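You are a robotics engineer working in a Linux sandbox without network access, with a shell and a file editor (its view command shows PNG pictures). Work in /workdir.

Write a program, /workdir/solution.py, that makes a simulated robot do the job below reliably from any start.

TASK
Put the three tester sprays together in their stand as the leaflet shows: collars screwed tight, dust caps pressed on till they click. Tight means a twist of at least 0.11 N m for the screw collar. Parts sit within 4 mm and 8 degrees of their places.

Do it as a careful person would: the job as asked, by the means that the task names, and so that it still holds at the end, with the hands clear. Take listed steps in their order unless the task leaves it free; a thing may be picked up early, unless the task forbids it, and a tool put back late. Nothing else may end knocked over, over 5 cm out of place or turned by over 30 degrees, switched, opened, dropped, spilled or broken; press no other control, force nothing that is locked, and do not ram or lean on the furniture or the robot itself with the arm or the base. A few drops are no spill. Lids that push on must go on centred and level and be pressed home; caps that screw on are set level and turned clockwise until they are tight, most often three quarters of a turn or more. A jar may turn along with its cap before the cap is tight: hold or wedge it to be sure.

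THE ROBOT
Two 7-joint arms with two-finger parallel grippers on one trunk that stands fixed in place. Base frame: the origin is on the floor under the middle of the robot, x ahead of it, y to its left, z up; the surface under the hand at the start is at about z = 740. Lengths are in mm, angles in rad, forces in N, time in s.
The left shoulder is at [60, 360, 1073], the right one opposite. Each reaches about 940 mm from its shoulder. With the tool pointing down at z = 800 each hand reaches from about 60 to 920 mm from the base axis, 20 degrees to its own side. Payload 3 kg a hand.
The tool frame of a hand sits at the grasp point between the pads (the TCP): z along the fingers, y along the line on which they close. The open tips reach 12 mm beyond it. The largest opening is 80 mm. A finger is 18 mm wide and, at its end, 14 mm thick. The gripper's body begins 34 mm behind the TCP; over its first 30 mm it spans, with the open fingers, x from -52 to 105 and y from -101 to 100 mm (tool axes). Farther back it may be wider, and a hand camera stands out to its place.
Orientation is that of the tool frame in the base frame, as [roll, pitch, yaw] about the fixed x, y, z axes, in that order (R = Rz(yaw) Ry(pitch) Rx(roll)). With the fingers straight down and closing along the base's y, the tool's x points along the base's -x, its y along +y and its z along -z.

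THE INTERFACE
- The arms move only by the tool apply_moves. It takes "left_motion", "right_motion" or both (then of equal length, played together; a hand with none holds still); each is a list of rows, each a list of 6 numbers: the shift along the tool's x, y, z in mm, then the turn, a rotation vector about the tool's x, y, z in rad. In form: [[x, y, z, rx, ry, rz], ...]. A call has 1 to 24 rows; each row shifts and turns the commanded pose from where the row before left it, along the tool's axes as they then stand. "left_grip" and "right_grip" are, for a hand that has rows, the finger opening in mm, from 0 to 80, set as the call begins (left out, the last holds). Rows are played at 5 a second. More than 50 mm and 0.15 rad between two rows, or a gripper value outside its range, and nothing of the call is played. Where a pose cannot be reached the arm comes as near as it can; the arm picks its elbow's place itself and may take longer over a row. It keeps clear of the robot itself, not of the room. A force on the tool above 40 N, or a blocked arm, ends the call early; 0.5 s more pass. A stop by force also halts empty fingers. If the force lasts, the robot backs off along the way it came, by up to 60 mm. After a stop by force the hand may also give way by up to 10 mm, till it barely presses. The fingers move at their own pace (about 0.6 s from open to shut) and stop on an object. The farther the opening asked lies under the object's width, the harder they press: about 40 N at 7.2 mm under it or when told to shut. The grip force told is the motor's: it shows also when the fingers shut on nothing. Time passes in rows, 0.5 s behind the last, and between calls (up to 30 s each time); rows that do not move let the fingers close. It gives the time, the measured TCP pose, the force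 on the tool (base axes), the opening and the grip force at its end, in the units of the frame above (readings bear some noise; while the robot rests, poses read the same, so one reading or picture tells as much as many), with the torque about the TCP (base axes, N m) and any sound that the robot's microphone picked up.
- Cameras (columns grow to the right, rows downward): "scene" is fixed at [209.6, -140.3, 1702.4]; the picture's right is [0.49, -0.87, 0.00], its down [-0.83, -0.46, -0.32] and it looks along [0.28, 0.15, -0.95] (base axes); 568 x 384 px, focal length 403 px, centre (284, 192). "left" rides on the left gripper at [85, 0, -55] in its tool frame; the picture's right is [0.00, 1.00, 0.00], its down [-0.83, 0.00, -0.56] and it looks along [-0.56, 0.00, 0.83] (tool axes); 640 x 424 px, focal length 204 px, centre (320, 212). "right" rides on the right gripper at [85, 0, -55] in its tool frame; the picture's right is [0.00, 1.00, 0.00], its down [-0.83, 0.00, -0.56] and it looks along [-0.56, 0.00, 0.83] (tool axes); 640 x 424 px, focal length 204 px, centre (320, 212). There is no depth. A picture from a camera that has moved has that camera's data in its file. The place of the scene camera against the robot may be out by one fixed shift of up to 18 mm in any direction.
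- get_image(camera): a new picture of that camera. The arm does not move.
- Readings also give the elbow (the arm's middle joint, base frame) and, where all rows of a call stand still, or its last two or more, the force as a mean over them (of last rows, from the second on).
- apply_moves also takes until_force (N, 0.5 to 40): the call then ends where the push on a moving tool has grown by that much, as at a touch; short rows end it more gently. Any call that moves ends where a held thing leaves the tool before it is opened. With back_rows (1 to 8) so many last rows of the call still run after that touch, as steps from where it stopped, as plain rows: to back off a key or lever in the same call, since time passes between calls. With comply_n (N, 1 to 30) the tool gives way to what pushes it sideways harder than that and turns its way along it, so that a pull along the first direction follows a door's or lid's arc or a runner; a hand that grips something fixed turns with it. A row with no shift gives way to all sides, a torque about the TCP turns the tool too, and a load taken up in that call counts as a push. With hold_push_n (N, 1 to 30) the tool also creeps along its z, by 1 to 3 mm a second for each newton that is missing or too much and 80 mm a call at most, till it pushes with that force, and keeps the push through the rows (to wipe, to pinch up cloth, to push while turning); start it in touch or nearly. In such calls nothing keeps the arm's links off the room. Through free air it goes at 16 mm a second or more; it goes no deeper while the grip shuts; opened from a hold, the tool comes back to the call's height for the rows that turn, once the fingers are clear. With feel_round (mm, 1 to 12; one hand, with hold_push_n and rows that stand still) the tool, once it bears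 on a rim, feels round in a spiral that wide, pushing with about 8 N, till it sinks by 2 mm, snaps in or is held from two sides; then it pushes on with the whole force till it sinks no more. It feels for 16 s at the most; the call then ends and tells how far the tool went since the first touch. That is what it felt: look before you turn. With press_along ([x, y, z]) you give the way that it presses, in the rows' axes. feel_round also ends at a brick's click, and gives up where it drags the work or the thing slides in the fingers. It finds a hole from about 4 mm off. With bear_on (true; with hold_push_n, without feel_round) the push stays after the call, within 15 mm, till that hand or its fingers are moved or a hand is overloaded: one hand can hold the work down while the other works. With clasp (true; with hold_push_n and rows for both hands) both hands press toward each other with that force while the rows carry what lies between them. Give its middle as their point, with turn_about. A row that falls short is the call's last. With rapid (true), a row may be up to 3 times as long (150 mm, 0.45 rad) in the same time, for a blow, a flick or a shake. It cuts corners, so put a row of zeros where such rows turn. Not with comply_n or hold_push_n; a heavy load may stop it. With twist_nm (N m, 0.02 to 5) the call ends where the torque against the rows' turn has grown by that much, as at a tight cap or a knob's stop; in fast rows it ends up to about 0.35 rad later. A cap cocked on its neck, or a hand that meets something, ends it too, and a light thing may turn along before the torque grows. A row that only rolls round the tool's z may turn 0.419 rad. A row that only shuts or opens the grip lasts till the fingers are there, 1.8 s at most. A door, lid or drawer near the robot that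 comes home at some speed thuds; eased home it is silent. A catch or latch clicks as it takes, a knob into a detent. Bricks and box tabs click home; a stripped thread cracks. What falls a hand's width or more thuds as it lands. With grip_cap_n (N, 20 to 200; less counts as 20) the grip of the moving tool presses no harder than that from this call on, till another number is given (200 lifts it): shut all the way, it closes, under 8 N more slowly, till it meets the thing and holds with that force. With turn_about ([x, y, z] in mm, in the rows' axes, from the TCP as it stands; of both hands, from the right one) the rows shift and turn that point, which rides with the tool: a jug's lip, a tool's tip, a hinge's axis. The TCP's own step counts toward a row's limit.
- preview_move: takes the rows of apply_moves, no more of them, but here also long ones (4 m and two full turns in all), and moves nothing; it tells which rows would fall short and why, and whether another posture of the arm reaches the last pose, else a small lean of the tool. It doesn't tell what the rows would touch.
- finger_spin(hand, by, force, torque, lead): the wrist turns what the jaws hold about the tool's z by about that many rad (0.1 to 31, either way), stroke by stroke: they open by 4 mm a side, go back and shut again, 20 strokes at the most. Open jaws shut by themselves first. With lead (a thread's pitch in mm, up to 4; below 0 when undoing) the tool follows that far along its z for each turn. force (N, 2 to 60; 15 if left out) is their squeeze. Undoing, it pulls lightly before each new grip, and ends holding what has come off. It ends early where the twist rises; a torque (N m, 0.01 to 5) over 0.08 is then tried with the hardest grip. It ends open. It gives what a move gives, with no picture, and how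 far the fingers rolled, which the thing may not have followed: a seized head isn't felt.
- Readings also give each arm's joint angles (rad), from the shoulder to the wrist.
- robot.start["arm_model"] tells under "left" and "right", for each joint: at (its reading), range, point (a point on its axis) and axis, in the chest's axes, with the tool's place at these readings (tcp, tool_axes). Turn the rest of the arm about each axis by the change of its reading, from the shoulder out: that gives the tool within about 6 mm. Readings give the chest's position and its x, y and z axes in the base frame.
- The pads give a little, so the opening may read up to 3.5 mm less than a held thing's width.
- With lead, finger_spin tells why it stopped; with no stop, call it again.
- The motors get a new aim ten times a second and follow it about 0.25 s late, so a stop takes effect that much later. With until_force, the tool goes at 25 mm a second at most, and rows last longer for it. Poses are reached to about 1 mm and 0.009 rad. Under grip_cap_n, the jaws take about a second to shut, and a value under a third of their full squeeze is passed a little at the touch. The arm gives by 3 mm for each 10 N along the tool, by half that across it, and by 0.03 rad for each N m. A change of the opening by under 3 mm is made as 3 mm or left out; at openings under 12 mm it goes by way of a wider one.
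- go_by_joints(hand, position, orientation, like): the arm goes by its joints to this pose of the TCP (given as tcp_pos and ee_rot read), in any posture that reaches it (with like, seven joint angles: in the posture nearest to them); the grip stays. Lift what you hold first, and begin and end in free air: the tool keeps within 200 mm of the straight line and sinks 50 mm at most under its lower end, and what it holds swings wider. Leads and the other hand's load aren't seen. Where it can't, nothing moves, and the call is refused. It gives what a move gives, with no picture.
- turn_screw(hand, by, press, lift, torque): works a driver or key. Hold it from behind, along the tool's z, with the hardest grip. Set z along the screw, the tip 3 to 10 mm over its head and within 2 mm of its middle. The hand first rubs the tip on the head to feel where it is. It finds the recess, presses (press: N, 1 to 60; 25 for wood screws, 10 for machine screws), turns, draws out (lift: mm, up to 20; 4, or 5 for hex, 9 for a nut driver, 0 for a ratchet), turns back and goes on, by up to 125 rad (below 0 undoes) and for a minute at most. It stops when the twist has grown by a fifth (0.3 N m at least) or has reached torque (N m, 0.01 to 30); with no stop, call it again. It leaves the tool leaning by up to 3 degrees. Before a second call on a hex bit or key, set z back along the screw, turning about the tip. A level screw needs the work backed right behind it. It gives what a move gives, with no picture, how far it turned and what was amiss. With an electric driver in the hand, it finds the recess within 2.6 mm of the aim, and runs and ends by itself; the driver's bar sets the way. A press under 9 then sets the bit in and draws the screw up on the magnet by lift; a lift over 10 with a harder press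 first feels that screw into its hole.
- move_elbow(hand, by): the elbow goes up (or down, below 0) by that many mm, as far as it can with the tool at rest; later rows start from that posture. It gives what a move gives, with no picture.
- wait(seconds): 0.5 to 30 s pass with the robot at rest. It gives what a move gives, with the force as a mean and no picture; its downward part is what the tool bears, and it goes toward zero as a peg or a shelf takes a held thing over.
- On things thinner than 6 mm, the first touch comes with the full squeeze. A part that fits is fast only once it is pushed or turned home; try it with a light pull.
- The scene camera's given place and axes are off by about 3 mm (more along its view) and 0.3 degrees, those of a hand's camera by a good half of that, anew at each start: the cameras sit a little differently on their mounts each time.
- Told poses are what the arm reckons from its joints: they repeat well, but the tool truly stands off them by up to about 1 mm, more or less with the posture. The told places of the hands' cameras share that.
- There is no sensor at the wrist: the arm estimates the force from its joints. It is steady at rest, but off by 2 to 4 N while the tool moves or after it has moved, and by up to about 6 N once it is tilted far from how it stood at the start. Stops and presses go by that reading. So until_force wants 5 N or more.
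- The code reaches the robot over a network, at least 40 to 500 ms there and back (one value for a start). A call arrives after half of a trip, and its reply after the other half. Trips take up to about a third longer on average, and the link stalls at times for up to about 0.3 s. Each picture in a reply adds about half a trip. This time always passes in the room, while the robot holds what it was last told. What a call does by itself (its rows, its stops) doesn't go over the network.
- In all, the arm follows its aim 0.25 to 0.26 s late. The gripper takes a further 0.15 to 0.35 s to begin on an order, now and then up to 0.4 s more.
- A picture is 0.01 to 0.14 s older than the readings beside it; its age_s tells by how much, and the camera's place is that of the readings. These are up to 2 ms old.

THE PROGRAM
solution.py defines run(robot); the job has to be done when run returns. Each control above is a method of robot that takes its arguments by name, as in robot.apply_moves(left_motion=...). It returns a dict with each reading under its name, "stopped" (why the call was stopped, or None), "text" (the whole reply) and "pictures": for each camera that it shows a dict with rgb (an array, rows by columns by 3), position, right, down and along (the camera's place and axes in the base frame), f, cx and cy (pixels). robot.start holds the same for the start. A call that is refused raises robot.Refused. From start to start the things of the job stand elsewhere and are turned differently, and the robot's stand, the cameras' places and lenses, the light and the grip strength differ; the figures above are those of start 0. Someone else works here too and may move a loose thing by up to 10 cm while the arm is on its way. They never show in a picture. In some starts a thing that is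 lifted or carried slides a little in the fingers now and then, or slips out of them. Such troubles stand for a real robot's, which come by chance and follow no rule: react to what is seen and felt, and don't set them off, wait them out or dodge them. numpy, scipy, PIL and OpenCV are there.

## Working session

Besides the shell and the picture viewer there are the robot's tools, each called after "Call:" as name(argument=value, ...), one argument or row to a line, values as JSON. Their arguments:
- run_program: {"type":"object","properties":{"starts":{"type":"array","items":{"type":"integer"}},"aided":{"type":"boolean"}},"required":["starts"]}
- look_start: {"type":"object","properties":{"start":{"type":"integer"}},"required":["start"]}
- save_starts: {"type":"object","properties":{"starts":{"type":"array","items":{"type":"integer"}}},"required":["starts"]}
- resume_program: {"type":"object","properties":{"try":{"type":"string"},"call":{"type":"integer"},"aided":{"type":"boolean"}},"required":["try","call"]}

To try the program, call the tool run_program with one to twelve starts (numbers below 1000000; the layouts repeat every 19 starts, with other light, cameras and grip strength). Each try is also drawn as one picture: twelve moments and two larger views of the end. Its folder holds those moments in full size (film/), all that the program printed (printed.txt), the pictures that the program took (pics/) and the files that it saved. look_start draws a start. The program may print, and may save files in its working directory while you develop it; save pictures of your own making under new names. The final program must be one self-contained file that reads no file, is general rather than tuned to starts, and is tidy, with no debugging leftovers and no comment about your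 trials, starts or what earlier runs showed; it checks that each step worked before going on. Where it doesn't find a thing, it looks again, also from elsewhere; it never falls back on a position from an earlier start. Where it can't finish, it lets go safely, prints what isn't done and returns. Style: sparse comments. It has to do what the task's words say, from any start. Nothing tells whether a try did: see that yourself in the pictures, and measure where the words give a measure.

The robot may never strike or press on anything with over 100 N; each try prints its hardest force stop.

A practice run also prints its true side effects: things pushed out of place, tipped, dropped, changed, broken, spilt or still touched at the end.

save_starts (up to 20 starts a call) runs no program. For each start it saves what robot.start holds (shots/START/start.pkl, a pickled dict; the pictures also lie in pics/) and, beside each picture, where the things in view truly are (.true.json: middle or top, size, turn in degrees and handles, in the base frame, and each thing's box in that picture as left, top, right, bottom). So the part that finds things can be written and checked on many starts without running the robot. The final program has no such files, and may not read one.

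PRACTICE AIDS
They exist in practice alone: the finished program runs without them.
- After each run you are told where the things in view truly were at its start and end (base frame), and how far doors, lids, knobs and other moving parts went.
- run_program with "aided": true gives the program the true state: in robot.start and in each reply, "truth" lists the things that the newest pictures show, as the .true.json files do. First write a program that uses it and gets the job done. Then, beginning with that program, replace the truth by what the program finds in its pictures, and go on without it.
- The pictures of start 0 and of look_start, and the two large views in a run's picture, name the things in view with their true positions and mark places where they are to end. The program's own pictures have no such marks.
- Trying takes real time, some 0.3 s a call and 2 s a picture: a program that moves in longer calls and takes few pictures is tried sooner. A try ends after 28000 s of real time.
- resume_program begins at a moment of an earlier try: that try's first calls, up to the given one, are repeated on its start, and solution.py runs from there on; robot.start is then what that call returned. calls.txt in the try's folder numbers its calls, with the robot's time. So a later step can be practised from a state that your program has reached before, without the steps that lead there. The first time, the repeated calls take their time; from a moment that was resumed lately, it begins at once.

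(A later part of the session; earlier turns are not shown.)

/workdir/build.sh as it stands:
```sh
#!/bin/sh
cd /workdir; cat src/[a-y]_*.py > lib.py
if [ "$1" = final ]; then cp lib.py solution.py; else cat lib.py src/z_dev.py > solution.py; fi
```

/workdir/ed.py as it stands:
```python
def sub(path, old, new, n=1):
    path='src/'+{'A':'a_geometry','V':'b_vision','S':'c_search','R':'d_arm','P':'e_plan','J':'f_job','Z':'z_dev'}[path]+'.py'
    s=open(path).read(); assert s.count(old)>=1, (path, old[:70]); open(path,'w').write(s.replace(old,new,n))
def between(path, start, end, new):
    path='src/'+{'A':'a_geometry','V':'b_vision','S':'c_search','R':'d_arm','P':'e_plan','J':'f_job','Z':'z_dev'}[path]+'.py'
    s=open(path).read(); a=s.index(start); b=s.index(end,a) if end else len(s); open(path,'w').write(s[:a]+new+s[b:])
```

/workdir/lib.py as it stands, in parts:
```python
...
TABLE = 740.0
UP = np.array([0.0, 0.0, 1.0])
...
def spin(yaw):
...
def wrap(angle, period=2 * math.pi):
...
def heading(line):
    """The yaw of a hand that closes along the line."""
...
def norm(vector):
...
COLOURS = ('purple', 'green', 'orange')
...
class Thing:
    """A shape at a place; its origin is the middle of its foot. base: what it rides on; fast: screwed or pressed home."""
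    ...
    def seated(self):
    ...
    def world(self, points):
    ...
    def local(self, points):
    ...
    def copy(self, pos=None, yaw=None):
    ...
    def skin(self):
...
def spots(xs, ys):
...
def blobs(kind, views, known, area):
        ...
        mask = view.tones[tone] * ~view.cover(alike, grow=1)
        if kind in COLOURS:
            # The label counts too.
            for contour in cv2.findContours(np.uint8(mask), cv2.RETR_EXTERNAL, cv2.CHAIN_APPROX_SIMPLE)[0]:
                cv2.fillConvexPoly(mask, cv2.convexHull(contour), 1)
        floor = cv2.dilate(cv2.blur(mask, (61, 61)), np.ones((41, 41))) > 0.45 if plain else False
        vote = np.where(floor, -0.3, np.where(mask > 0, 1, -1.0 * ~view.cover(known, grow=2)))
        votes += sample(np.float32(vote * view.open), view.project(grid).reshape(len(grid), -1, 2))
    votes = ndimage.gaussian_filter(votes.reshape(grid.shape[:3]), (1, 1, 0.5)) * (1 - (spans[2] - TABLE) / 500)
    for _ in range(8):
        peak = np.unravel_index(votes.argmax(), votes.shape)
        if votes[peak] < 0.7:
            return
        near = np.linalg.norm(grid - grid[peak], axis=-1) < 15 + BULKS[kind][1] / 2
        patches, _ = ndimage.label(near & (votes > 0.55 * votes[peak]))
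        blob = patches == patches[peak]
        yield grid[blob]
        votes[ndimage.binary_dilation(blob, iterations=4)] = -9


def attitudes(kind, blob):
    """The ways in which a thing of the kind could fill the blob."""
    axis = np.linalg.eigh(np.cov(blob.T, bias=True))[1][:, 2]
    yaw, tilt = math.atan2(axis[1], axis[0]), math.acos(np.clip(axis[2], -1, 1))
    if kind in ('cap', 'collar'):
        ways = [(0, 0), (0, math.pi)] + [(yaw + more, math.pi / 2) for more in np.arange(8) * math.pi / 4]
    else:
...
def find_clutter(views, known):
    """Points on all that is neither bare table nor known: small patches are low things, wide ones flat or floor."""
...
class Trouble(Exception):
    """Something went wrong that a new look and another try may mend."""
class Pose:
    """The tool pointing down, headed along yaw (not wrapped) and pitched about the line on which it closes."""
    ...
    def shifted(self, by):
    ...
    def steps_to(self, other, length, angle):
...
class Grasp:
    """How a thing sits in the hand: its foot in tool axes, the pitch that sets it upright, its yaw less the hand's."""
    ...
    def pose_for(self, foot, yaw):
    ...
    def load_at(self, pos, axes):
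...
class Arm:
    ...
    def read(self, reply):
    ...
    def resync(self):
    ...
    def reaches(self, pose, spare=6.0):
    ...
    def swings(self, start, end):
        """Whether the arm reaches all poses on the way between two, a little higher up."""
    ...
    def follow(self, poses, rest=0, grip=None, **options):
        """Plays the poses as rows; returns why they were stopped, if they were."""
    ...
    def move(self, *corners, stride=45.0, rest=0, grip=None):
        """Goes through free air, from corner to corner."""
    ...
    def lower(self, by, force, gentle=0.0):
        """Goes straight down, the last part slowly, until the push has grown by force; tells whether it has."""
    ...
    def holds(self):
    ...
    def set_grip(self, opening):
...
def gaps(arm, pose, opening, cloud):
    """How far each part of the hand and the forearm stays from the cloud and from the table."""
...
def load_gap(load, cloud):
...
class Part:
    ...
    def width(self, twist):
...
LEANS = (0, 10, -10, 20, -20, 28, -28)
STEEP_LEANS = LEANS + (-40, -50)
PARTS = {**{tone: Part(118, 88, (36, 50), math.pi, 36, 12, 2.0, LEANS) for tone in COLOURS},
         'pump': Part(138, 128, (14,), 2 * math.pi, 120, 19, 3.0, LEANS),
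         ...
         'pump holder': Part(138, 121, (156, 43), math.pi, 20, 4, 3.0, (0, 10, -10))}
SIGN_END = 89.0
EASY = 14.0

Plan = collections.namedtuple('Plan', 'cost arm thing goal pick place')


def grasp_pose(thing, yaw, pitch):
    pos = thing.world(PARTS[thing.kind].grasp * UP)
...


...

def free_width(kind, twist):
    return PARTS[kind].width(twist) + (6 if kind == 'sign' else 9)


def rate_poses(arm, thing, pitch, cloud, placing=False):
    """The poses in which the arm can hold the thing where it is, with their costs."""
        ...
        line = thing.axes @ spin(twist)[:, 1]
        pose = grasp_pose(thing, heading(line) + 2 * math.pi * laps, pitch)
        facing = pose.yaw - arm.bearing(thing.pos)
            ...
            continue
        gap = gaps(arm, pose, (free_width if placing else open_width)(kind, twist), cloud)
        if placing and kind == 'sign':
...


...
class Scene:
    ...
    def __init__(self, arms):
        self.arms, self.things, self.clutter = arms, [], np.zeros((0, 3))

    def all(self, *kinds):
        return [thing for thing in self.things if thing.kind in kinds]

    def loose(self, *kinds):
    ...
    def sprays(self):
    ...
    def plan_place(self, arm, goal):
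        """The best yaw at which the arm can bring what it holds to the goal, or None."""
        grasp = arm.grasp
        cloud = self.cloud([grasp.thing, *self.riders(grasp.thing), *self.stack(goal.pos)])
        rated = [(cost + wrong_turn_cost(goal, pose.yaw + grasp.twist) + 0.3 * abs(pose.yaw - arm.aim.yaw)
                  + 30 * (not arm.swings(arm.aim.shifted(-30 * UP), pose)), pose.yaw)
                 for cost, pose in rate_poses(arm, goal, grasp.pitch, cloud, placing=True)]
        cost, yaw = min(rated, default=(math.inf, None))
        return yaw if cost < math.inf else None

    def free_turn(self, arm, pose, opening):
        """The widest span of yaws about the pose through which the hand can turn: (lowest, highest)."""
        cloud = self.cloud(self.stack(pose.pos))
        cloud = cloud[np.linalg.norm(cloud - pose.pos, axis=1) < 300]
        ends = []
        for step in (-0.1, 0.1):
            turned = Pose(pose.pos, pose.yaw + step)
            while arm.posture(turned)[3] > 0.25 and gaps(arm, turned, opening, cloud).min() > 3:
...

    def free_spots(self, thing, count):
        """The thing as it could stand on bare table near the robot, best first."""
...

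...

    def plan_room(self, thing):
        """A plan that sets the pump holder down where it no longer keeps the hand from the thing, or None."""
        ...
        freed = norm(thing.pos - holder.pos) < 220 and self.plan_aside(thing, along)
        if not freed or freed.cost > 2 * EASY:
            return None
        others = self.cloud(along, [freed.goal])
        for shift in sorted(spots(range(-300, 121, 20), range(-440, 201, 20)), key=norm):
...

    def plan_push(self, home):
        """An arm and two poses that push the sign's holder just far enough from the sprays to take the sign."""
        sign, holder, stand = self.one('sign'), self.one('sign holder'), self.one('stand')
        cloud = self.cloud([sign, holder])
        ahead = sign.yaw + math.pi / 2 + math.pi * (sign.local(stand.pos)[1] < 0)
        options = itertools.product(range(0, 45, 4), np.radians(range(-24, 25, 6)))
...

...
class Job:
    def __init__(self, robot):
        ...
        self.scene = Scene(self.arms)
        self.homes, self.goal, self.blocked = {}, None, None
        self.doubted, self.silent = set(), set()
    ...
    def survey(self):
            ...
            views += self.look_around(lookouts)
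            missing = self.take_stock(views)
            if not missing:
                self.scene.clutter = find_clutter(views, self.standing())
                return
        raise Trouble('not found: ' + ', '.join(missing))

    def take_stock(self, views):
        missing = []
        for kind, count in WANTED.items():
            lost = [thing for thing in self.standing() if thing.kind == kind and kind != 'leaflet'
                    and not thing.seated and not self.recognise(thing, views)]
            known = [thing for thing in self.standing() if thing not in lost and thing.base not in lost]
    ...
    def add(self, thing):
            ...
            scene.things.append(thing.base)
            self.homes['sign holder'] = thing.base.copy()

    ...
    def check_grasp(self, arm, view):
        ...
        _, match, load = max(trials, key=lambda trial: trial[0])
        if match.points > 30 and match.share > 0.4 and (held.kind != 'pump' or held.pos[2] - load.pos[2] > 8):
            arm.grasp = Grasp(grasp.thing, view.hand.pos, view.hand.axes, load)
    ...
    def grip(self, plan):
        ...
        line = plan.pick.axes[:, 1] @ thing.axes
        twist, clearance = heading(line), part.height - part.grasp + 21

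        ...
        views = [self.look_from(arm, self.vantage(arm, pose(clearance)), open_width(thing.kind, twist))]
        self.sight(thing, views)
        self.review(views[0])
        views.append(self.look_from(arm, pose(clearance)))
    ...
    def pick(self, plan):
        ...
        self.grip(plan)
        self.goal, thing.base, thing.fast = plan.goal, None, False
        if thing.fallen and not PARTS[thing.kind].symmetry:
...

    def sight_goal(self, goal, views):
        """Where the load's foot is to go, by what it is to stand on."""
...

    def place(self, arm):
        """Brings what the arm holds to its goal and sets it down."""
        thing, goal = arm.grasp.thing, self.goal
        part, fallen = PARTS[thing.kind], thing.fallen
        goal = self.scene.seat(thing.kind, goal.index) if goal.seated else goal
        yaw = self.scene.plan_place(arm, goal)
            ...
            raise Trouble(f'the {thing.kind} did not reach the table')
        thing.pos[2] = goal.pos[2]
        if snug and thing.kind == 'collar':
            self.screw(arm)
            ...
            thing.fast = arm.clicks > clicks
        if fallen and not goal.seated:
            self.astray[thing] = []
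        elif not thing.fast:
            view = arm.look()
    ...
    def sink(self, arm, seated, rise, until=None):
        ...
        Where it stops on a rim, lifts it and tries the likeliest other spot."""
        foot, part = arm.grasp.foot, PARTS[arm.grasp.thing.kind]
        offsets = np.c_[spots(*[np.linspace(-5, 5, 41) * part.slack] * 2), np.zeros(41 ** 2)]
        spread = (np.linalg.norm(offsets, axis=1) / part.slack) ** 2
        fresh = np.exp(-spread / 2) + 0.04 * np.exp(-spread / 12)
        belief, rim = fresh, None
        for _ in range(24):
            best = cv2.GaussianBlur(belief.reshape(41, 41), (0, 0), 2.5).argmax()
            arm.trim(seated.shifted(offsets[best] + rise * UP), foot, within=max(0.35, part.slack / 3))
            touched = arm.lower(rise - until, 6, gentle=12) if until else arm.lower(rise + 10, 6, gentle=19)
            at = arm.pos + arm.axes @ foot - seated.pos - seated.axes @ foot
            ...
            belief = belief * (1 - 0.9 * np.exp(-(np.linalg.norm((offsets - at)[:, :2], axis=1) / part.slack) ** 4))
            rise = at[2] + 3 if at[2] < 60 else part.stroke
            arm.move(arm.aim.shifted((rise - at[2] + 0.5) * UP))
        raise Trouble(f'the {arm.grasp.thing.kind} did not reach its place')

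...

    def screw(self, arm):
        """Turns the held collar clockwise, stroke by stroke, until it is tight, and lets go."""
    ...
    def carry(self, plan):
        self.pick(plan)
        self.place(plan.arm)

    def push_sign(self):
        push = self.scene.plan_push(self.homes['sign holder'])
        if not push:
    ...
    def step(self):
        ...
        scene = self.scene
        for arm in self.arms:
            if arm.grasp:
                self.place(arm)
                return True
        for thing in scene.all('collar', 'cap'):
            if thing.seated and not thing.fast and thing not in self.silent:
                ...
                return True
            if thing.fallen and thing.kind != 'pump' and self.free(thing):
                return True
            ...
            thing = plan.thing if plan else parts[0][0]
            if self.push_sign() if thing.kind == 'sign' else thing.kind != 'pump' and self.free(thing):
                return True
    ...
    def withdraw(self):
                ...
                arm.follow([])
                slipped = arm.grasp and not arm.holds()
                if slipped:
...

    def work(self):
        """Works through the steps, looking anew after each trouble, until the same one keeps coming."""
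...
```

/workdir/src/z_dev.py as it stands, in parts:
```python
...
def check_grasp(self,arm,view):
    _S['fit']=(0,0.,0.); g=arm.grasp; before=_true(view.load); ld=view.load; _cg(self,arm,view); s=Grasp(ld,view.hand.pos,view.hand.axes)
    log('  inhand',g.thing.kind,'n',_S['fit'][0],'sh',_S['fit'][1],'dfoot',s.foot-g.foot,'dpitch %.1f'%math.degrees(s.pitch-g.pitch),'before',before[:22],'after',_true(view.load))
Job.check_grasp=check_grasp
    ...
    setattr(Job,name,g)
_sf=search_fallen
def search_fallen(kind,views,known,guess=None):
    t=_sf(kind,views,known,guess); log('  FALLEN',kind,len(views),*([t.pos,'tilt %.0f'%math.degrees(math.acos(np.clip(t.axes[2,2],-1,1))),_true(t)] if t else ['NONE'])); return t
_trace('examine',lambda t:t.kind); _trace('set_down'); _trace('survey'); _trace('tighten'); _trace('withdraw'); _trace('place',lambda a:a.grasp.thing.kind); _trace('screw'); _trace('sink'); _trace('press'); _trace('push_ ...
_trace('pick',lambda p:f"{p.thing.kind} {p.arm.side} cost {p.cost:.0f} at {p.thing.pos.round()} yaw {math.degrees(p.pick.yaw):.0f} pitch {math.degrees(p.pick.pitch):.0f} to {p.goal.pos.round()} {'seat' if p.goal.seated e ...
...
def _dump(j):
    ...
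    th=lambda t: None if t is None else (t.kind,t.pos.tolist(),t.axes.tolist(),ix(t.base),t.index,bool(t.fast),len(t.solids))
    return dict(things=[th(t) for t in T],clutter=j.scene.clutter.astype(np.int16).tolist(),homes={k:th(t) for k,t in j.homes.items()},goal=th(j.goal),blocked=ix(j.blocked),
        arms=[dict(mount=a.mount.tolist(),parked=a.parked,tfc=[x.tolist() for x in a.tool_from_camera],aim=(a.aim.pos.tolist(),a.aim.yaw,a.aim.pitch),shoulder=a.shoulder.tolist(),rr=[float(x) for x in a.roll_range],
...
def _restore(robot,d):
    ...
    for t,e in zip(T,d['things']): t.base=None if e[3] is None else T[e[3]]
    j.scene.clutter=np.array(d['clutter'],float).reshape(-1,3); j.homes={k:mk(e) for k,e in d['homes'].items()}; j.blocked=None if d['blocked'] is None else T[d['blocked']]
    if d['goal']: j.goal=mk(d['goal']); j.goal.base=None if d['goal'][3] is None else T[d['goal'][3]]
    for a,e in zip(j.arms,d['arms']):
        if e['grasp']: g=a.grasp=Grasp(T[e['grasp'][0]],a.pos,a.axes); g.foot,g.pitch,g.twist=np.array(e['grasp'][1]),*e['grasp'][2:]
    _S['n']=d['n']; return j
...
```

```bash
cd /workdir && export OMP_NUM_THREADS=1 && cat > /tmp/e4.py <<'E'
from ed import *
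between('P','def grasp_pose(','def free_width','''def grasp_pose(thing, yaw, pitch, hold=None):
    pos = thing.world((hold or PARTS[thing.kind].grasp) * UP) + 7 * UP * (thing.fallen and thing.kind in COLOURS)
    pos[2] = max(pos[2], TABLE + 12.4 * math.cos(pitch) + 9.5 * abs(math.sin(pitch)) + 1.6)
    return Pose(pos + spin(yaw) @ [SIGN_END, 0, 0] * (thing.kind == 'sign'), yaw, pitch)


def open_width(thing, twist):
    return PARTS[thing.kind].width(twist) + (14 if thing.kind == 'sign' or thing.fallen else 22)


''')
sub('P','''def free_width(kind, twist):
    return PARTS[kind].width(twist) + (6 if kind == 'sign' else 9)''','''def free_width(thing, twist):
    return PARTS[thing.kind].width(twist) + (6 if thing.kind == 'sign' else 9)''')
sub('P','def rate_poses(arm, thing, pitch, cloud, placing=False):','def rate_poses(arm, thing, pitch, cloud, placing=False, hold=None):')
sub('P','pose = grasp_pose(thing, heading(line) + 2 * math.pi * laps, pitch)','pose = grasp_pose(thing, heading(line) + 2 * math.pi * laps, pitch, hold)')
sub('P','(free_width if placing else open_width)(kind, twist)','(free_width if placing else open_width)(thing, twist)')
sub('P','''SIGN_END = 89.0
''','''SIGN_END = 89.0
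# The heights at which a part that lies in a tight place can be taken.
HOLDS = {**dict.fromkeys(COLOURS, (20, 38, 56, 74, 88)), 'pump': (90, 100, 128)}
''')
between('P','    def free_spots(self','    def plan_room(self','''    def free_spots(self, thing, count, without=()):
        """The thing as it could stand on bare table near the robot, best first."""
        places = spots(range(300, 640, 15), range(-390, 391, 15))
        cloud = self.cloud([thing, *without], self.sprays() * (not thing.fallen))
        low, tall = (cKDTree(part[:, :2]).query(places)[0] for part in (cloud, cloud[cloud[:, 2] > TABLE + 48]))
        room = np.minimum(low, tall - 45)
        merit = np.where(room > 42, room.clip(max=70), -np.inf) - 0.05 * np.linalg.norm(places - [520, 0], axis=1)
        found = []
        while len(found) < count and merit.max() > -np.inf:
            place = places[merit.argmax()]
            found.append(Thing(thing.kind, [*place, TABLE], heading(thing.axes[:, 1])))
            merit[np.linalg.norm(places - place, axis=1) < 100] = -np.inf
        return found

    def plan_aside(self, thing, without=()):
        """A plan that takes the thing from a tight or distant place to one from which it reaches its seat."""
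        bottle = thing.kind in COLOURS
        seat = self.seat(thing.kind, COLOURS.index(thing.kind) if bottle else 1)
        for spot in self.free_spots(thing, 6):
            onward = self.plan(spot, seat, without=[thing])
            if onward and onward.cost < EASY:
                plan = self.plan(thing, spot, LEANS if bottle else STEEP_LEANS, without)
                if plan or abs(spot.pos[1]) < 150:
                    return plan
        return None

    def plan_upright(self, thing, without=()):
        """A plan that stands a fallen bottle on the table, or a fallen pump in its seat."""
        if thing.kind == 'pump':
            goals = self.open_seats('pump')[:1]
        else:
            cloud, goals = self.cloud([thing, *without]), self.free_spots(thing, 4, without)
            if not any(rate_poses(arm, thing, math.radians(pitch), cloud) for arm in self.arms for pitch in STEEP_LEANS):
                return None
            goals = [goal.copy(yaw=yaw) for goal in goals for yaw in (0, math.pi / 4)]
        plans = (self.plan(thing, goal, without=without) for goal in goals)
        return next((plan for plan in plans if plan and plan.cost < 3 * EASY), None)

    def plan_lay(self, thing, without=()):
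        """A plan that takes a fallen bottle or pump by any hold and lays it where it can be stood up."""
        without = [thing, *without]
        cloud = self.cloud(without)
        picks = [(cost + 0.1 * abs(pitch), arm, pick) for arm in self.arms for pitch in STEEP_LEANS for hold in HOLDS[thing.kind]
                 for cost, pick in rate_poses(arm, thing, math.radians(pitch), cloud, hold=hold)]
        for spot, swing in itertools.product(self.free_spots(thing, 4, without), np.radians((0, 45, -45, 90, -90, 135, -135, 180))):
            for cost, arm, pick in sorted(picks, key=lambda option: option[0])[:12]:
                grasp = Grasp(thing, pick.pos, pick.axes)
                place = Pose(spot.pos, pick.yaw + swing, wrap(grasp.pitch + math.pi / 2, math.pi))
                load = grasp.load_at(place.pos, place.axes)
                shift = np.r_[(spot.pos - load.skin().mean(0))[:2], TABLE - load.skin()[:, 2].min()]
                place, load = place.shifted(shift), load.copy(load.pos + shift)
                if load_gap(load, cloud) < 12:
                    break
                if arm.reaches(place) and arm.swings(pick, place) and \\
                        gaps(arm, place.shifted(2 * UP), 62, cloud).min() > 5:
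                    if self.plan_upright(load, without):
                        return Plan(cost, arm, thing, load, pick, place)
                    break
        return None

''')
E
PYTHONPATH=. python3 /tmp/e4.py && ./build.sh && cat > pl6.py <<'E'
import sys; sys.argv+=['1']
from pl4 import *
import multiprocessing as mp
def one(run):
    rng=np.random.default_rng(int(run.split('start')[1])); j=stage(run)
    if not j: return []
    sc=j.scene; old=(sc.loose(*COLOURS) if kind=='bottle' else sc.loose(kind))[0]; seat=sc.open_seats(old.kind)[0]; sc.things.remove(old); out=[]
    for _ in range(int(sys.argv[2])):
        while 1:
            t=lying(kind,(old.pos+rng.random()*(seat.pos-old.pos))[:2]+rng.normal(0,50,2),rng.random()*6.28)
            if kind=='bottle': t=Thing(old.kind,t.pos,axes=t.axes)
            if load_gap(t,sc.cloud())>1 and t.pos[0]>380: break
        sc.things.append(t); t0=time.time(); a=sc.plan_upright(t); t1=time.time(); b=a or sc.plan_lay(t); t2=time.time()
        out.append((a,b,t1-t0,t2-t1,t.world(60*UP).round(),run)); sc.things.remove(t)
    return [(a and show(a),b and show(b),*r) for a,b,*r in out]
if __name__=='__main__':
    R=sum(mp.Pool(2).map(one,sorted(glob.glob('runs/020_start*')),1),[])
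    print(kind,len(R),np.mean([[r[0] is not None,r[1] is not None,r[2],r[3]] for r in R],0).round(2),'max t',max(r[2]+r[3] for r in R))
    print([(r[5][14:],r[4][:2].astype(int).tolist(),round(r[3])) for r in R if not r[1]])
    for r in R[:0]: print(r[0],r[1])
E
timeout 570 python3 pl6.py bottle 6
```

```text
bottle 66 [0.56 0.91 0.38 0.45] max t 5.143799304962158
[('11', [747, -84], 1), ('11', [779, -185], 1), ('12', [718, -81], 1), ('12', [727, -128], 1), ('12', [726, -91], 1), ('6', [486, 229], 2)]
```

```bash
cd /workdir && export OMP_NUM_THREADS=1 && cat > /tmp/e5.py <<'E'
from ed import *
# ---- planning
sub('P',"""        self.arms, self.things, self.clutter = arms, [], np.zeros((0, 3))
""","""        self.arms, self.things, self.clutter = arms, [], np.zeros((0, 3))
        # Where the holders stood before the robot moved them.
        self.homes = {}
""")
sub('P',"cloud = self.cloud([thing, *without], self.sprays() * (not thing.fallen))","cloud = self.cloud([thing, *without], self.sprays() * (not thing.fallen) + list(self.homes.values()))")
sub('P','''        """A plan that takes the thing from a tight or distant place to one from which it reaches its seat."""
        bottle = thing.kind in COLOURS
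''','''        """A plan that takes the thing from a tight or distant place to one from which it reaches its seat."""
        if thing.fallen and thing.kind in HOLDS:
            return self.plan_upright(thing, without) or self.plan_lay(thing, without)
        bottle = thing.kind in COLOURS
''')
sub('P','''        if not freed or freed.cost > 2 * EASY:
            return None
''','''        if not freed or freed.cost > (3 if thing.fallen else 2) * EASY:
            return None
''')
sub('P','''    def plan_push(self, home):''','''    def plan_push(self):''')
sub('P','''        cloud = self.cloud([sign, holder])
''','''        cloud, home = self.cloud([sign, holder]), self.homes['sign holder']
''')
sub('P','''    def plan_aside(self''','''    def bare_pose(self, arm):
        """The nearest pose in which the arm stands its load on bare table."""
        grasp, here = arm.grasp, arm.aim
        load, cloud = grasp.load_at(here.pos, here.axes), self.cloud([grasp.thing, *self.riders(grasp.thing)])
        places = sorted(self.free_spots(grasp.thing, 5), key=lambda spot: norm(spot.pos - load.pos))
        poses = [grasp.pose_for([*load.pos[:2], TABLE], here.yaw)] + \\
            [grasp.pose_for(spot.pos, here.yaw + swing) for spot in places for swing in (0, 0.8, -0.8, 1.6, -1.6)]
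        for pose in poses:
            if arm.reaches(pose) and gaps(arm, pose, arm.opening + 9, cloud).min() > 3 and \\
                    load_gap(grasp.load_at(pose.pos, pose.axes), cloud) > 4:
                return pose
        return poses[min(1, len(poses) - 1)]

    def plan_aside(self''')
# ---- job
s=open('src/f_job.py').read()
s=s.replace("self.homes, self.goal, self.blocked = {}, None, None","self.errand, self.blocked = None, None").replace("self.homes['sign holder'] = ","scene.homes['sign holder'] = ")
s=s.replace("self.scene.plan_push(self.homes['sign holder'])","self.scene.plan_push()").replace("self.homes","scene.homes")
open('src/f_job.py','w').write(s)
between('J','''            missing = self.take_stock(views)''','''    def take_stock''','''            missing = self.take_stock(views)
            if not missing:
                break
        self.scene.clutter = find_clutter(views, self.standing())
        # A thing that merely doesn't show now is looked for again when its turn comes.
        for kind in missing:
            things = self.scene.all(kind)
            if len(things) < WANTED[kind] or any(self.astray.get(thing) == [] for thing in things):
                raise Trouble(f'a {kind} was not found')

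''')
sub('J','''        if match.points > 30 and match.share > 0.4 and (held.kind != 'pump' or held.pos[2] - load.pos[2] > 8):''','''        unsure = 8 if held.kind == 'pump' else 3.5 if PARTS[held.kind].symmetry else 0
        if match.points > 30 and match.share > 0.4 and norm(load.pos - held.pos) > unsure:''')
between('J','''        twist, clearance = heading(line)''','''        self.sight(thing, views)
        self.review''','''        twist, clearance = heading(line), 55 if thing.fallen else part.height - part.grasp + 21
        hold = thing.local(plan.pick.pos)

        def pose(rise):
            yaw = plan.pick.yaw + wrap(heading(thing.axes @ line) - plan.pick.yaw)
            return Pose([*thing.world(hold)[:2], plan.pick.pos[2] + rise], yaw, plan.pick.pitch)

        views = [self.look_from(arm, self.vantage(arm, pose(clearance)), open_width(thing, twist))]
''')
between('J','''        self.goal, thing.base, thing.fast = plan.goal''','''    def sight_goal''','''        self.errand, thing.base, thing.fast = plan, None, False
        arm.move(arm.aim.shifted((120 if thing.kind == 'pump' and not thing.fallen else 30) * UP), stride=20)

''')
sub('J','''    def place(self, arm):
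        """Brings what the arm holds to its goal and sets it down."""
        thing, goal = arm.grasp.thing, self.goal
        part, fallen = PARTS[thing.kind], thing.fallen
''','''    def place(self, plan):
        """Brings the load to its goal and sets it down."""
        arm, thing, goal, part = plan.arm, plan.thing, plan.goal, PARTS[plan.thing.kind]
        if thing.fallen and not goal.seated:
            return self.set_down(arm, plan.place)
''')
sub('J','''        thing.pos[2] = goal.pos[2]
        if snug''','''        thing.pos[2], thing.axes = goal.pos[2], goal.axes
        if snug''')
sub('J','''        if fallen and not goal.seated:
            self.astray[thing] = []
        elif not thing.fast:''','''        if not thing.fast:''')
sub('J','''        foot, part = arm.grasp.foot, PARTS[arm.grasp.thing.kind]
        offsets''','''        kind = arm.grasp.thing.kind
        foot, part = arm.grasp.foot, PARTS[kind]
        offsets''')
sub('J','''        belief, rim = fresh, None
        for _ in range(24):
            best = cv2.GaussianBlur(belief.reshape(41, 41), (0, 0), 2.5).argmax()
            arm.trim(seated.shifted(offsets[best] + rise * UP), foot, within=max(0.35, part.slack / 3))
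''','''        belief, rim, drift = fresh, None, np.zeros(3)
        for _ in range(4 if kind in COLOURS else 24):
            best = offsets[cv2.GaussianBlur(belief.reshape(41, 41), (0, 0), 2.5).argmax()]
            arm.trim(seated.shifted(best - drift + rise * UP), foot, within=max(0.35, part.slack / 3))
''')
sub('J','''            rise = at[2] + 3 if''','''            drift = (drift + 0.5 * (at - best) * [1, 1, 0]).clip(-1.5, 1.5)
            rise = at[2] + 3 if''')
between('J','''        raise Trouble(f'the {arm.grasp.thing.kind} did not reach its place')''','''    def screw(self''','''        if kind in COLOURS:
            # The rim has swung it in the fingers by now.
            self.set_down(arm, self.scene.bare_pose(arm))
        raise Trouble(f'the {kind} did not reach its place')

    def set_down(self, arm, pose):
        """Lowers the load onto the table at about that pose, to be looked at afresh."""
        thing = arm.grasp.thing
        if norm((pose.pos - arm.aim.pos)[:2]) > 3:
            self.travel(arm, pose.shifted(30 * UP))
        arm.lower(arm.pos[2] - pose.pos[2] + 30, 6, gentle=45)
        self.scene.relocate(thing, arm.grasp.load_at(arm.pos, arm.axes))
        self.astray[thing] = []
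        self.let_go(arm)

    def let_go(self, arm):
        grasp, thing = arm.grasp, arm.grasp.thing
        part, load = PARTS[thing.kind], grasp.load_at(arm.pos, arm.axes)
        if not thing.fallen:
            self.scene.relocate(thing, thing.copy([*load.pos[:2], thing.pos[2]], load.yaw))
        arm.grasp = None
        arm.set_grip(free_width(thing, grasp.twist))
        arm.move(arm.aim.shifted((part.height - part.grasp + 34) * UP), stride=20, rest=2)

''')
sub('J','self.place(plan.arm)','self.place(plan)')
sub('J','''        for arm in self.arms:
            if arm.grasp:
                self.place(arm)
                return True
''','''        if self.held():
            self.place(self.errand)
            return True
''')
sub('J',"if thing.fallen and thing.kind != 'pump' and self.free(thing):","if thing.fallen and self.free(thing):")
sub('J',"if self.push_sign() if thing.kind == 'sign' else thing.kind != 'pump' and self.free(thing):","if self.push_sign() if thing.kind == 'sign' else thing.kind != 'pump' and not thing.fallen and self.free(thing):")
between('J','''                slipped = arm.grasp and not arm.holds()''','''    def work(self''','''                grasp = arm.grasp
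                if grasp and not arm.holds():
                    self.astray[grasp.thing] = []
                    if arm.opening > 8:
                        # The fingers have caught it by its neck.
                        part, load = PARTS[grasp.thing.kind], grasp.load_at(arm.pos, arm.axes)
                        grasp.foot -= (part.height - part.grasp) * load.axes[:, 2] @ arm.axes
                        self.set_down(arm, self.scene.bare_pose(arm))
                    arm.grasp = None
                if not arm.grasp:
                    arm.set_grip(arm.opening + 12)
                arm.follow(arm.aim.steps_to(arm.aim.shifted(np.clip(HIGH - arm.pos[2], 0, 170) * UP), 20, 1), rest=2)
                arm.resync()

''')
sub('J','''                if arm.grasp:
                    self.set_down(arm)
                self.park(arm)''','''                if arm.grasp:
                    self.set_down(arm, self.scene.bare_pose(arm))
                self.park(arm)''')
# ---- dev
s=open('src/z_dev.py').read()
s=s.replace("_trace('place',lambda a:a.grasp.thing.kind)","_trace('place',lambda p:p.thing.kind)").replace("j.homes","j.scene.homes")
s=s.replace("goal=th(j.goal)","goal=th(j.errand and j.errand.goal)")
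s=s.replace("    if d['goal']: j.goal=mk(d['goal']); j.goal.base=None if d['goal'][3] is None else T[d['goal'][3]]\n","    if d['goal']: goal=mk(d['goal']); goal.base=None if d['goal'][3] is None else T[d['goal'][3]]\n")
s=s.replace("g.foot,g.pitch,g.twist=np.array(e['grasp'][1]),*e['grasp'][2:]","g.foot,g.pitch,g.twist=np.array(e['grasp'][1]),*e['grasp'][2:]; j.errand=Plan(0,a,g.thing,goal,None,None)")
s=s.replace("""s=Grasp(ld,view.hand.pos,view.hand.axes)
    log('  inhand',g.thing.kind,'n',_S['fit'][0],'sh',_S['fit'][1],'dfoot'""","""s=arm.grasp
    log('  inhand',g.thing.kind,'n','dfoot'""")
s=s.replace("_S['fit']=(0,0.,0.); g=arm.grasp","g=arm.grasp")
s=s.replace("_sf=search_fallen","""_trim=Arm.trim
def trim(self,goal,foot=(0,0,0),within=0.5):
    _trim(self,goal,foot,within)
    if within<0.5: log('  trim',goal.pos[:2],'off',(self.pos+self.axes@foot-goal.pos-goal.axes@foot)[:2])
Arm.trim=trim
_sf=search_fallen""")
open('src/z_dev.py','w').write(s)
E
PYTHONPATH=. python3 /tmp/e5.py && ./build.sh && python3 -m pyflakes lib.py; sed -i 's/j.homes=/j.scene.homes=/' st.py; grep -n "homes" lib.py; sed -i 's/b=a or sc.plan_lay(t);/b=a or sc.plan_lay(t) or sc.plan_room(t);/' pl6.py; timeout 500 python3 pl6.py pump 4
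```

```text
965:        self.homes = {}
1075:        cloud = self.cloud([thing, *without], self.sprays() * (not thing.fallen) + list(self.homes.values()))
1169:        cloud, home = self.cloud([sign, holder]), self.homes['sign holder']
1377:            scene.homes['sign holder'] = thing.base.copy()
1690:        if (not plan or plan.cost > 1.5 * EASY) and 'pump holder' not in scene.homes:
1693:                scene.homes['pump holder'], self.blocked = room.thing.copy(), thing
1729:        if 'pump holder' in scene.homes:
1730:            plan = scene.plan(scene.one('pump holder'), scene.homes['pump holder'])
1733:                del scene.homes['pump holder']
1797:            ['the pump holder back in its place'] * ('pump holder' in scene.homes)
pump 40 [0.   0.4  0.33 1.86] max t 3.807434558868408
[('0', [628, 156], 2), ('0', [550, -20], 1), ('11', [733, 135], 3), ('12', [550, -33], 3), ('12', [524, -52], 3), ('15', [607, 73], 3), ('15', [703, 72], 3), ('15', [606, 95], 3), ('16', [791, 256], 1), ('16', [790, 123], 1), ('4', [626, -40], 1), ('5', [643, -29], 1), ('5', [701, 168], 1), ('5', [734, 58], 1), ('6', [713, 49], 1), ('6', [670, 127], 2), ('7', [781, 283], 4), ('7', [711, 236], 2), ('7', [772, 71], 1), ('7', [749, 149], 1), ('9', [849, 56], 1), ('9', [828, -44], 0), ('9', [822, 34], 1), ('9', [770, -85], 1)]
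python3.13: No module named pyflakes
```

```bash
cd /workdir && cat build.sh && wc -l src/* && cat src/a_geometry.py
```

```text
#!/bin/sh
cd /workdir; cat src/[a-y]_*.py > lib.py
if [ "$1" = final ]; then cp lib.py solution.py; else cat lib.py src/z_dev.py > solution.py; fi
  175 src/a_geometry.py
  236 src/b_vision.py
  192 src/c_search.py
  200 src/d_arm.py
  385 src/e_plan.py
  624 src/f_job.py
  127 src/z_dev.py
 1939 total
"""Puts three tester sprays together in their stand: bottles, pumps, collars, caps, then the sign."""
import collections
import functools
import itertools
import math
import re

import cv2
import numpy as np
from scipy import ndimage
from scipy.optimize import least_squares
from scipy.spatial import ConvexHull, cKDTree
from scipy.spatial.transform import Rotation

TABLE = 740.0
UP = np.array([0.0, 0.0, 1.0])


# ---------------------------------------------------------------- shapes

def spin(yaw):
    c, s = math.cos(yaw), math.sin(yaw)
    return np.array([[c, -s, 0], [s, c, 0], [0, 0, 1.0]])


def turn(vector):
    return Rotation.from_rotvec(vector).as_matrix()


def wrap(angle, period=2 * math.pi):
    return (angle + period / 2) % period - period / 2


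def heading(line):
    """The yaw of a hand that closes along the line."""
    return math.atan2(-line[0], line[1])


def norm(vector):
    return float(np.linalg.norm(vector))


class Solid:
    """A convex piece of one colour."""

    def __init__(self, points, tone):
        points = np.asarray(points, float)
        hull = ConvexHull(points)
        planes = np.unique(hull.equations.round(5), axis=0)
        self.points, self.faces, self.tone = points[hull.vertices], points[hull.simplices], tone
        self.normals, self.offsets = planes[:, :3], planes[:, 3]
        self.middle = self.points.mean(0)
        self.radius = np.linalg.norm(self.points - self.middle, axis=1).max()

    def cuts(self, eye, ends):
        rate = (ends - eye) @ self.normals.T + 1e-12
        share = -(self.normals @ eye + self.offsets) / rate
        enter = np.where(rate < 0, share, 0).max(1).clip(min=0)
        return enter < np.where(rate > 0, share, 1).min(1).clip(max=1)


def block(xs, ys, zs, tone):
    return Solid(list(itertools.product(xs, ys, zs)), tone)


def ring(radius, z, half=(0, 0), count=24):
    """A circle, or with half a rounded rectangle."""
    angles = (np.arange(count) + 0.5) * 2 * math.pi / count
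    around = np.c_[np.cos(angles), np.sin(angles)]
    return np.c_[radius * around + np.sign(around) * half, np.full(count, float(z))]


def barrel(tone, *rings):
    return Solid(np.vstack([ring(*r) for r in rings]), tone)


def trough(x, y, inner, wall, floor, top, flare):
    """Four walls, each with a lip that leans out by flare (sideways, up)."""
    solids = []
    for axis, side in itertools.product((0, 1), (-1, 1)):
        def section(out, z, thickness):
            corners = [(side * (inner[axis] / 2 + out + t), end * (inner[1 - axis] / 2 + wall), z)
                       for t in (0, thickness) for end in (-1, 1)]
            return [(x + c[axis], y + c[1 - axis], z) for c in corners]
        solids.append(Solid(section(0, floor, wall) + section(0, top, wall), 'black'))
        solids.append(Solid(section(0, top, wall) + section(flare[0], top + flare[1], flare[2]), 'black'))
    return solids


def bottle_shape(tone):
    half = (13.9, 6.8)
    return [barrel(tone, (9.1, 0, half), (11, 3, half), (11, 91.6, half), (9, 97.8, half), (5, 100.6, half)),
            barrel(tone, (11.9, 100.6), (11.9, 118)), barrel('mouth', (8.3, 117.9), (8.3, 118))]


COLOURS = ('purple', 'green', 'orange')
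POCKETS = [np.array([x, 12.6, 10.0]) for x in (-78, 0, 78)]
SLOT = np.array([0, -27.5, 10.0])
SEAT_HEIGHTS = {'pump': 10.0, 'collar': 113.0, 'cap': 124.0}
RACK = [np.array([0, y, 14.0]) for y in (-48, 0, 48)]
SHAPES = {
    **{tone: bottle_shape(tone) for tone in COLOURS},
    'pump': [barrel('white', (7.15, 110), (7.15, 137), (5.5, 138)), barrel('white', (11.1, 108), (11.1, 110)),
             barrel('white', (2.1, 74), (6, 82), (6, 108)), barrel('white', (2.1, 0), (2.1, 74))],
    'collar': [barrel('black', (15.6, 0), (15.6, 15.6)), barrel('black', (11, 15.6), (11, 22.5), (9.2, 24))],
    'cap': [barrel('teal', (13.5, 0), (13.5, 30.1), (11.7, 32))],
    'sign': [block((-90, 90), (-1.9, 1.9), (0, 34), 'yellow')],
    'stand': [block((-115, 115), (-47.5, 47.5), (0, 10), None),
              *[wall for x, y, _ in POCKETS for wall in trough(x, y, (51.5, 37.8), 4, 10, 32.1, (2.1, 1, 2.1))],
              *trough(*SLOT[:2], (181.1, 4.7), 4.2, 10, 13, (2.3, 3.2, 1.5))],
    'pump holder': [block((-30, 30), (-80, 80), (0, 8), 'wood'), block((-20, 20), (-78, 78), (112, 122), 'wood'),
                    block((-20, 20), (-78, -68), (8, 112), 'wood'), block((-20, 20), (68, 78), (8, 112), 'wood')],
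    'sign holder': [block((-60, 60), (-20, 20), (0, 10), None), block((-50, 50), (-8, 8), (10, 18), None)],
    'leaflet': [Solid([(x, y, z) for x in (-215, 215) for y, z in ((-6, 0), (120, 268), (193, 0))], None)],
}


class Thing:
    """A shape at a place; its origin is the middle of its foot. base: what it rides on; fast: screwed or pressed home."""

    def __init__(self, kind, pos, yaw=0.0, solids=None, axes=None):
        self.kind, self.pos = kind, np.array(pos, float)
        self.axes = spin(yaw) if axes is None else axes
        self.solids = solids or SHAPES[kind]
        self.base, self.index, self.fast = None, None, False

    @property
    def yaw(self):
        return math.atan2(self.axes[1, 0], self.axes[0, 0])

    @property
    def fallen(self):
        return self.axes[2, 2] < 0.99

    @property
    def seated(self):
        return self.base is not None and self.base.kind == 'stand'

    def world(self, points):
        return np.asarray(points, float) @ self.axes.T + self.pos

    def local(self, points):
        return (np.asarray(points, float) - self.pos) @ self.axes

    def copy(self, pos=None, yaw=None):
        return Thing(self.kind, self.pos if pos is None else pos, solids=self.solids,
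                     axes=self.axes if yaw is None else spin(yaw))

    def skin(self):
        return self.world(skin_of(self.kind))


@functools.lru_cache(None)
def skin_of(kind):
    """Points all over a shape's surface; the pump holder is closed, as nothing gets under its top from above."""
    gap = 10.0 if kind == 'leaflet' else 4.0
    points = []
    for solid in SHAPES[kind] + [block((-20, 20), (-78, 78), (8, 112), None)] * (kind == 'pump holder'):
        for a, b, c in solid.faces:
            n = int(max(norm(b - a), norm(c - a), norm(c - b)) / gap) + 1
            i, j = np.triu_indices(n + 1)
            points.append(a + np.outer(i / n, b - a) + np.outer((j - i) / n, c - a))
    points = np.vstack(points)
    return points[np.unique(np.round(points / gap), axis=0, return_index=True)[1]]


def hand_shape(opening):
    """What the hand's own camera sees of it, in tool axes."""
    solids = [block((-20, 20), (-104, 104), (-110, -34), None)]
    for side in (-1, 1):
        def section(inner, outer, z):
            return [(x, side * (opening / 2 + y), z) for x in (-9.5, 9.5) for y in (inner, outer)]
        solids.append(Solid(section(0.8, 14.5, 10.5) + section(0.8, 14.5, -5), 'black'))
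        solids.append(Solid(section(8, 15, -5) + section(12, 27, -22) + section(0, 27, -36), None))
    return solids
```

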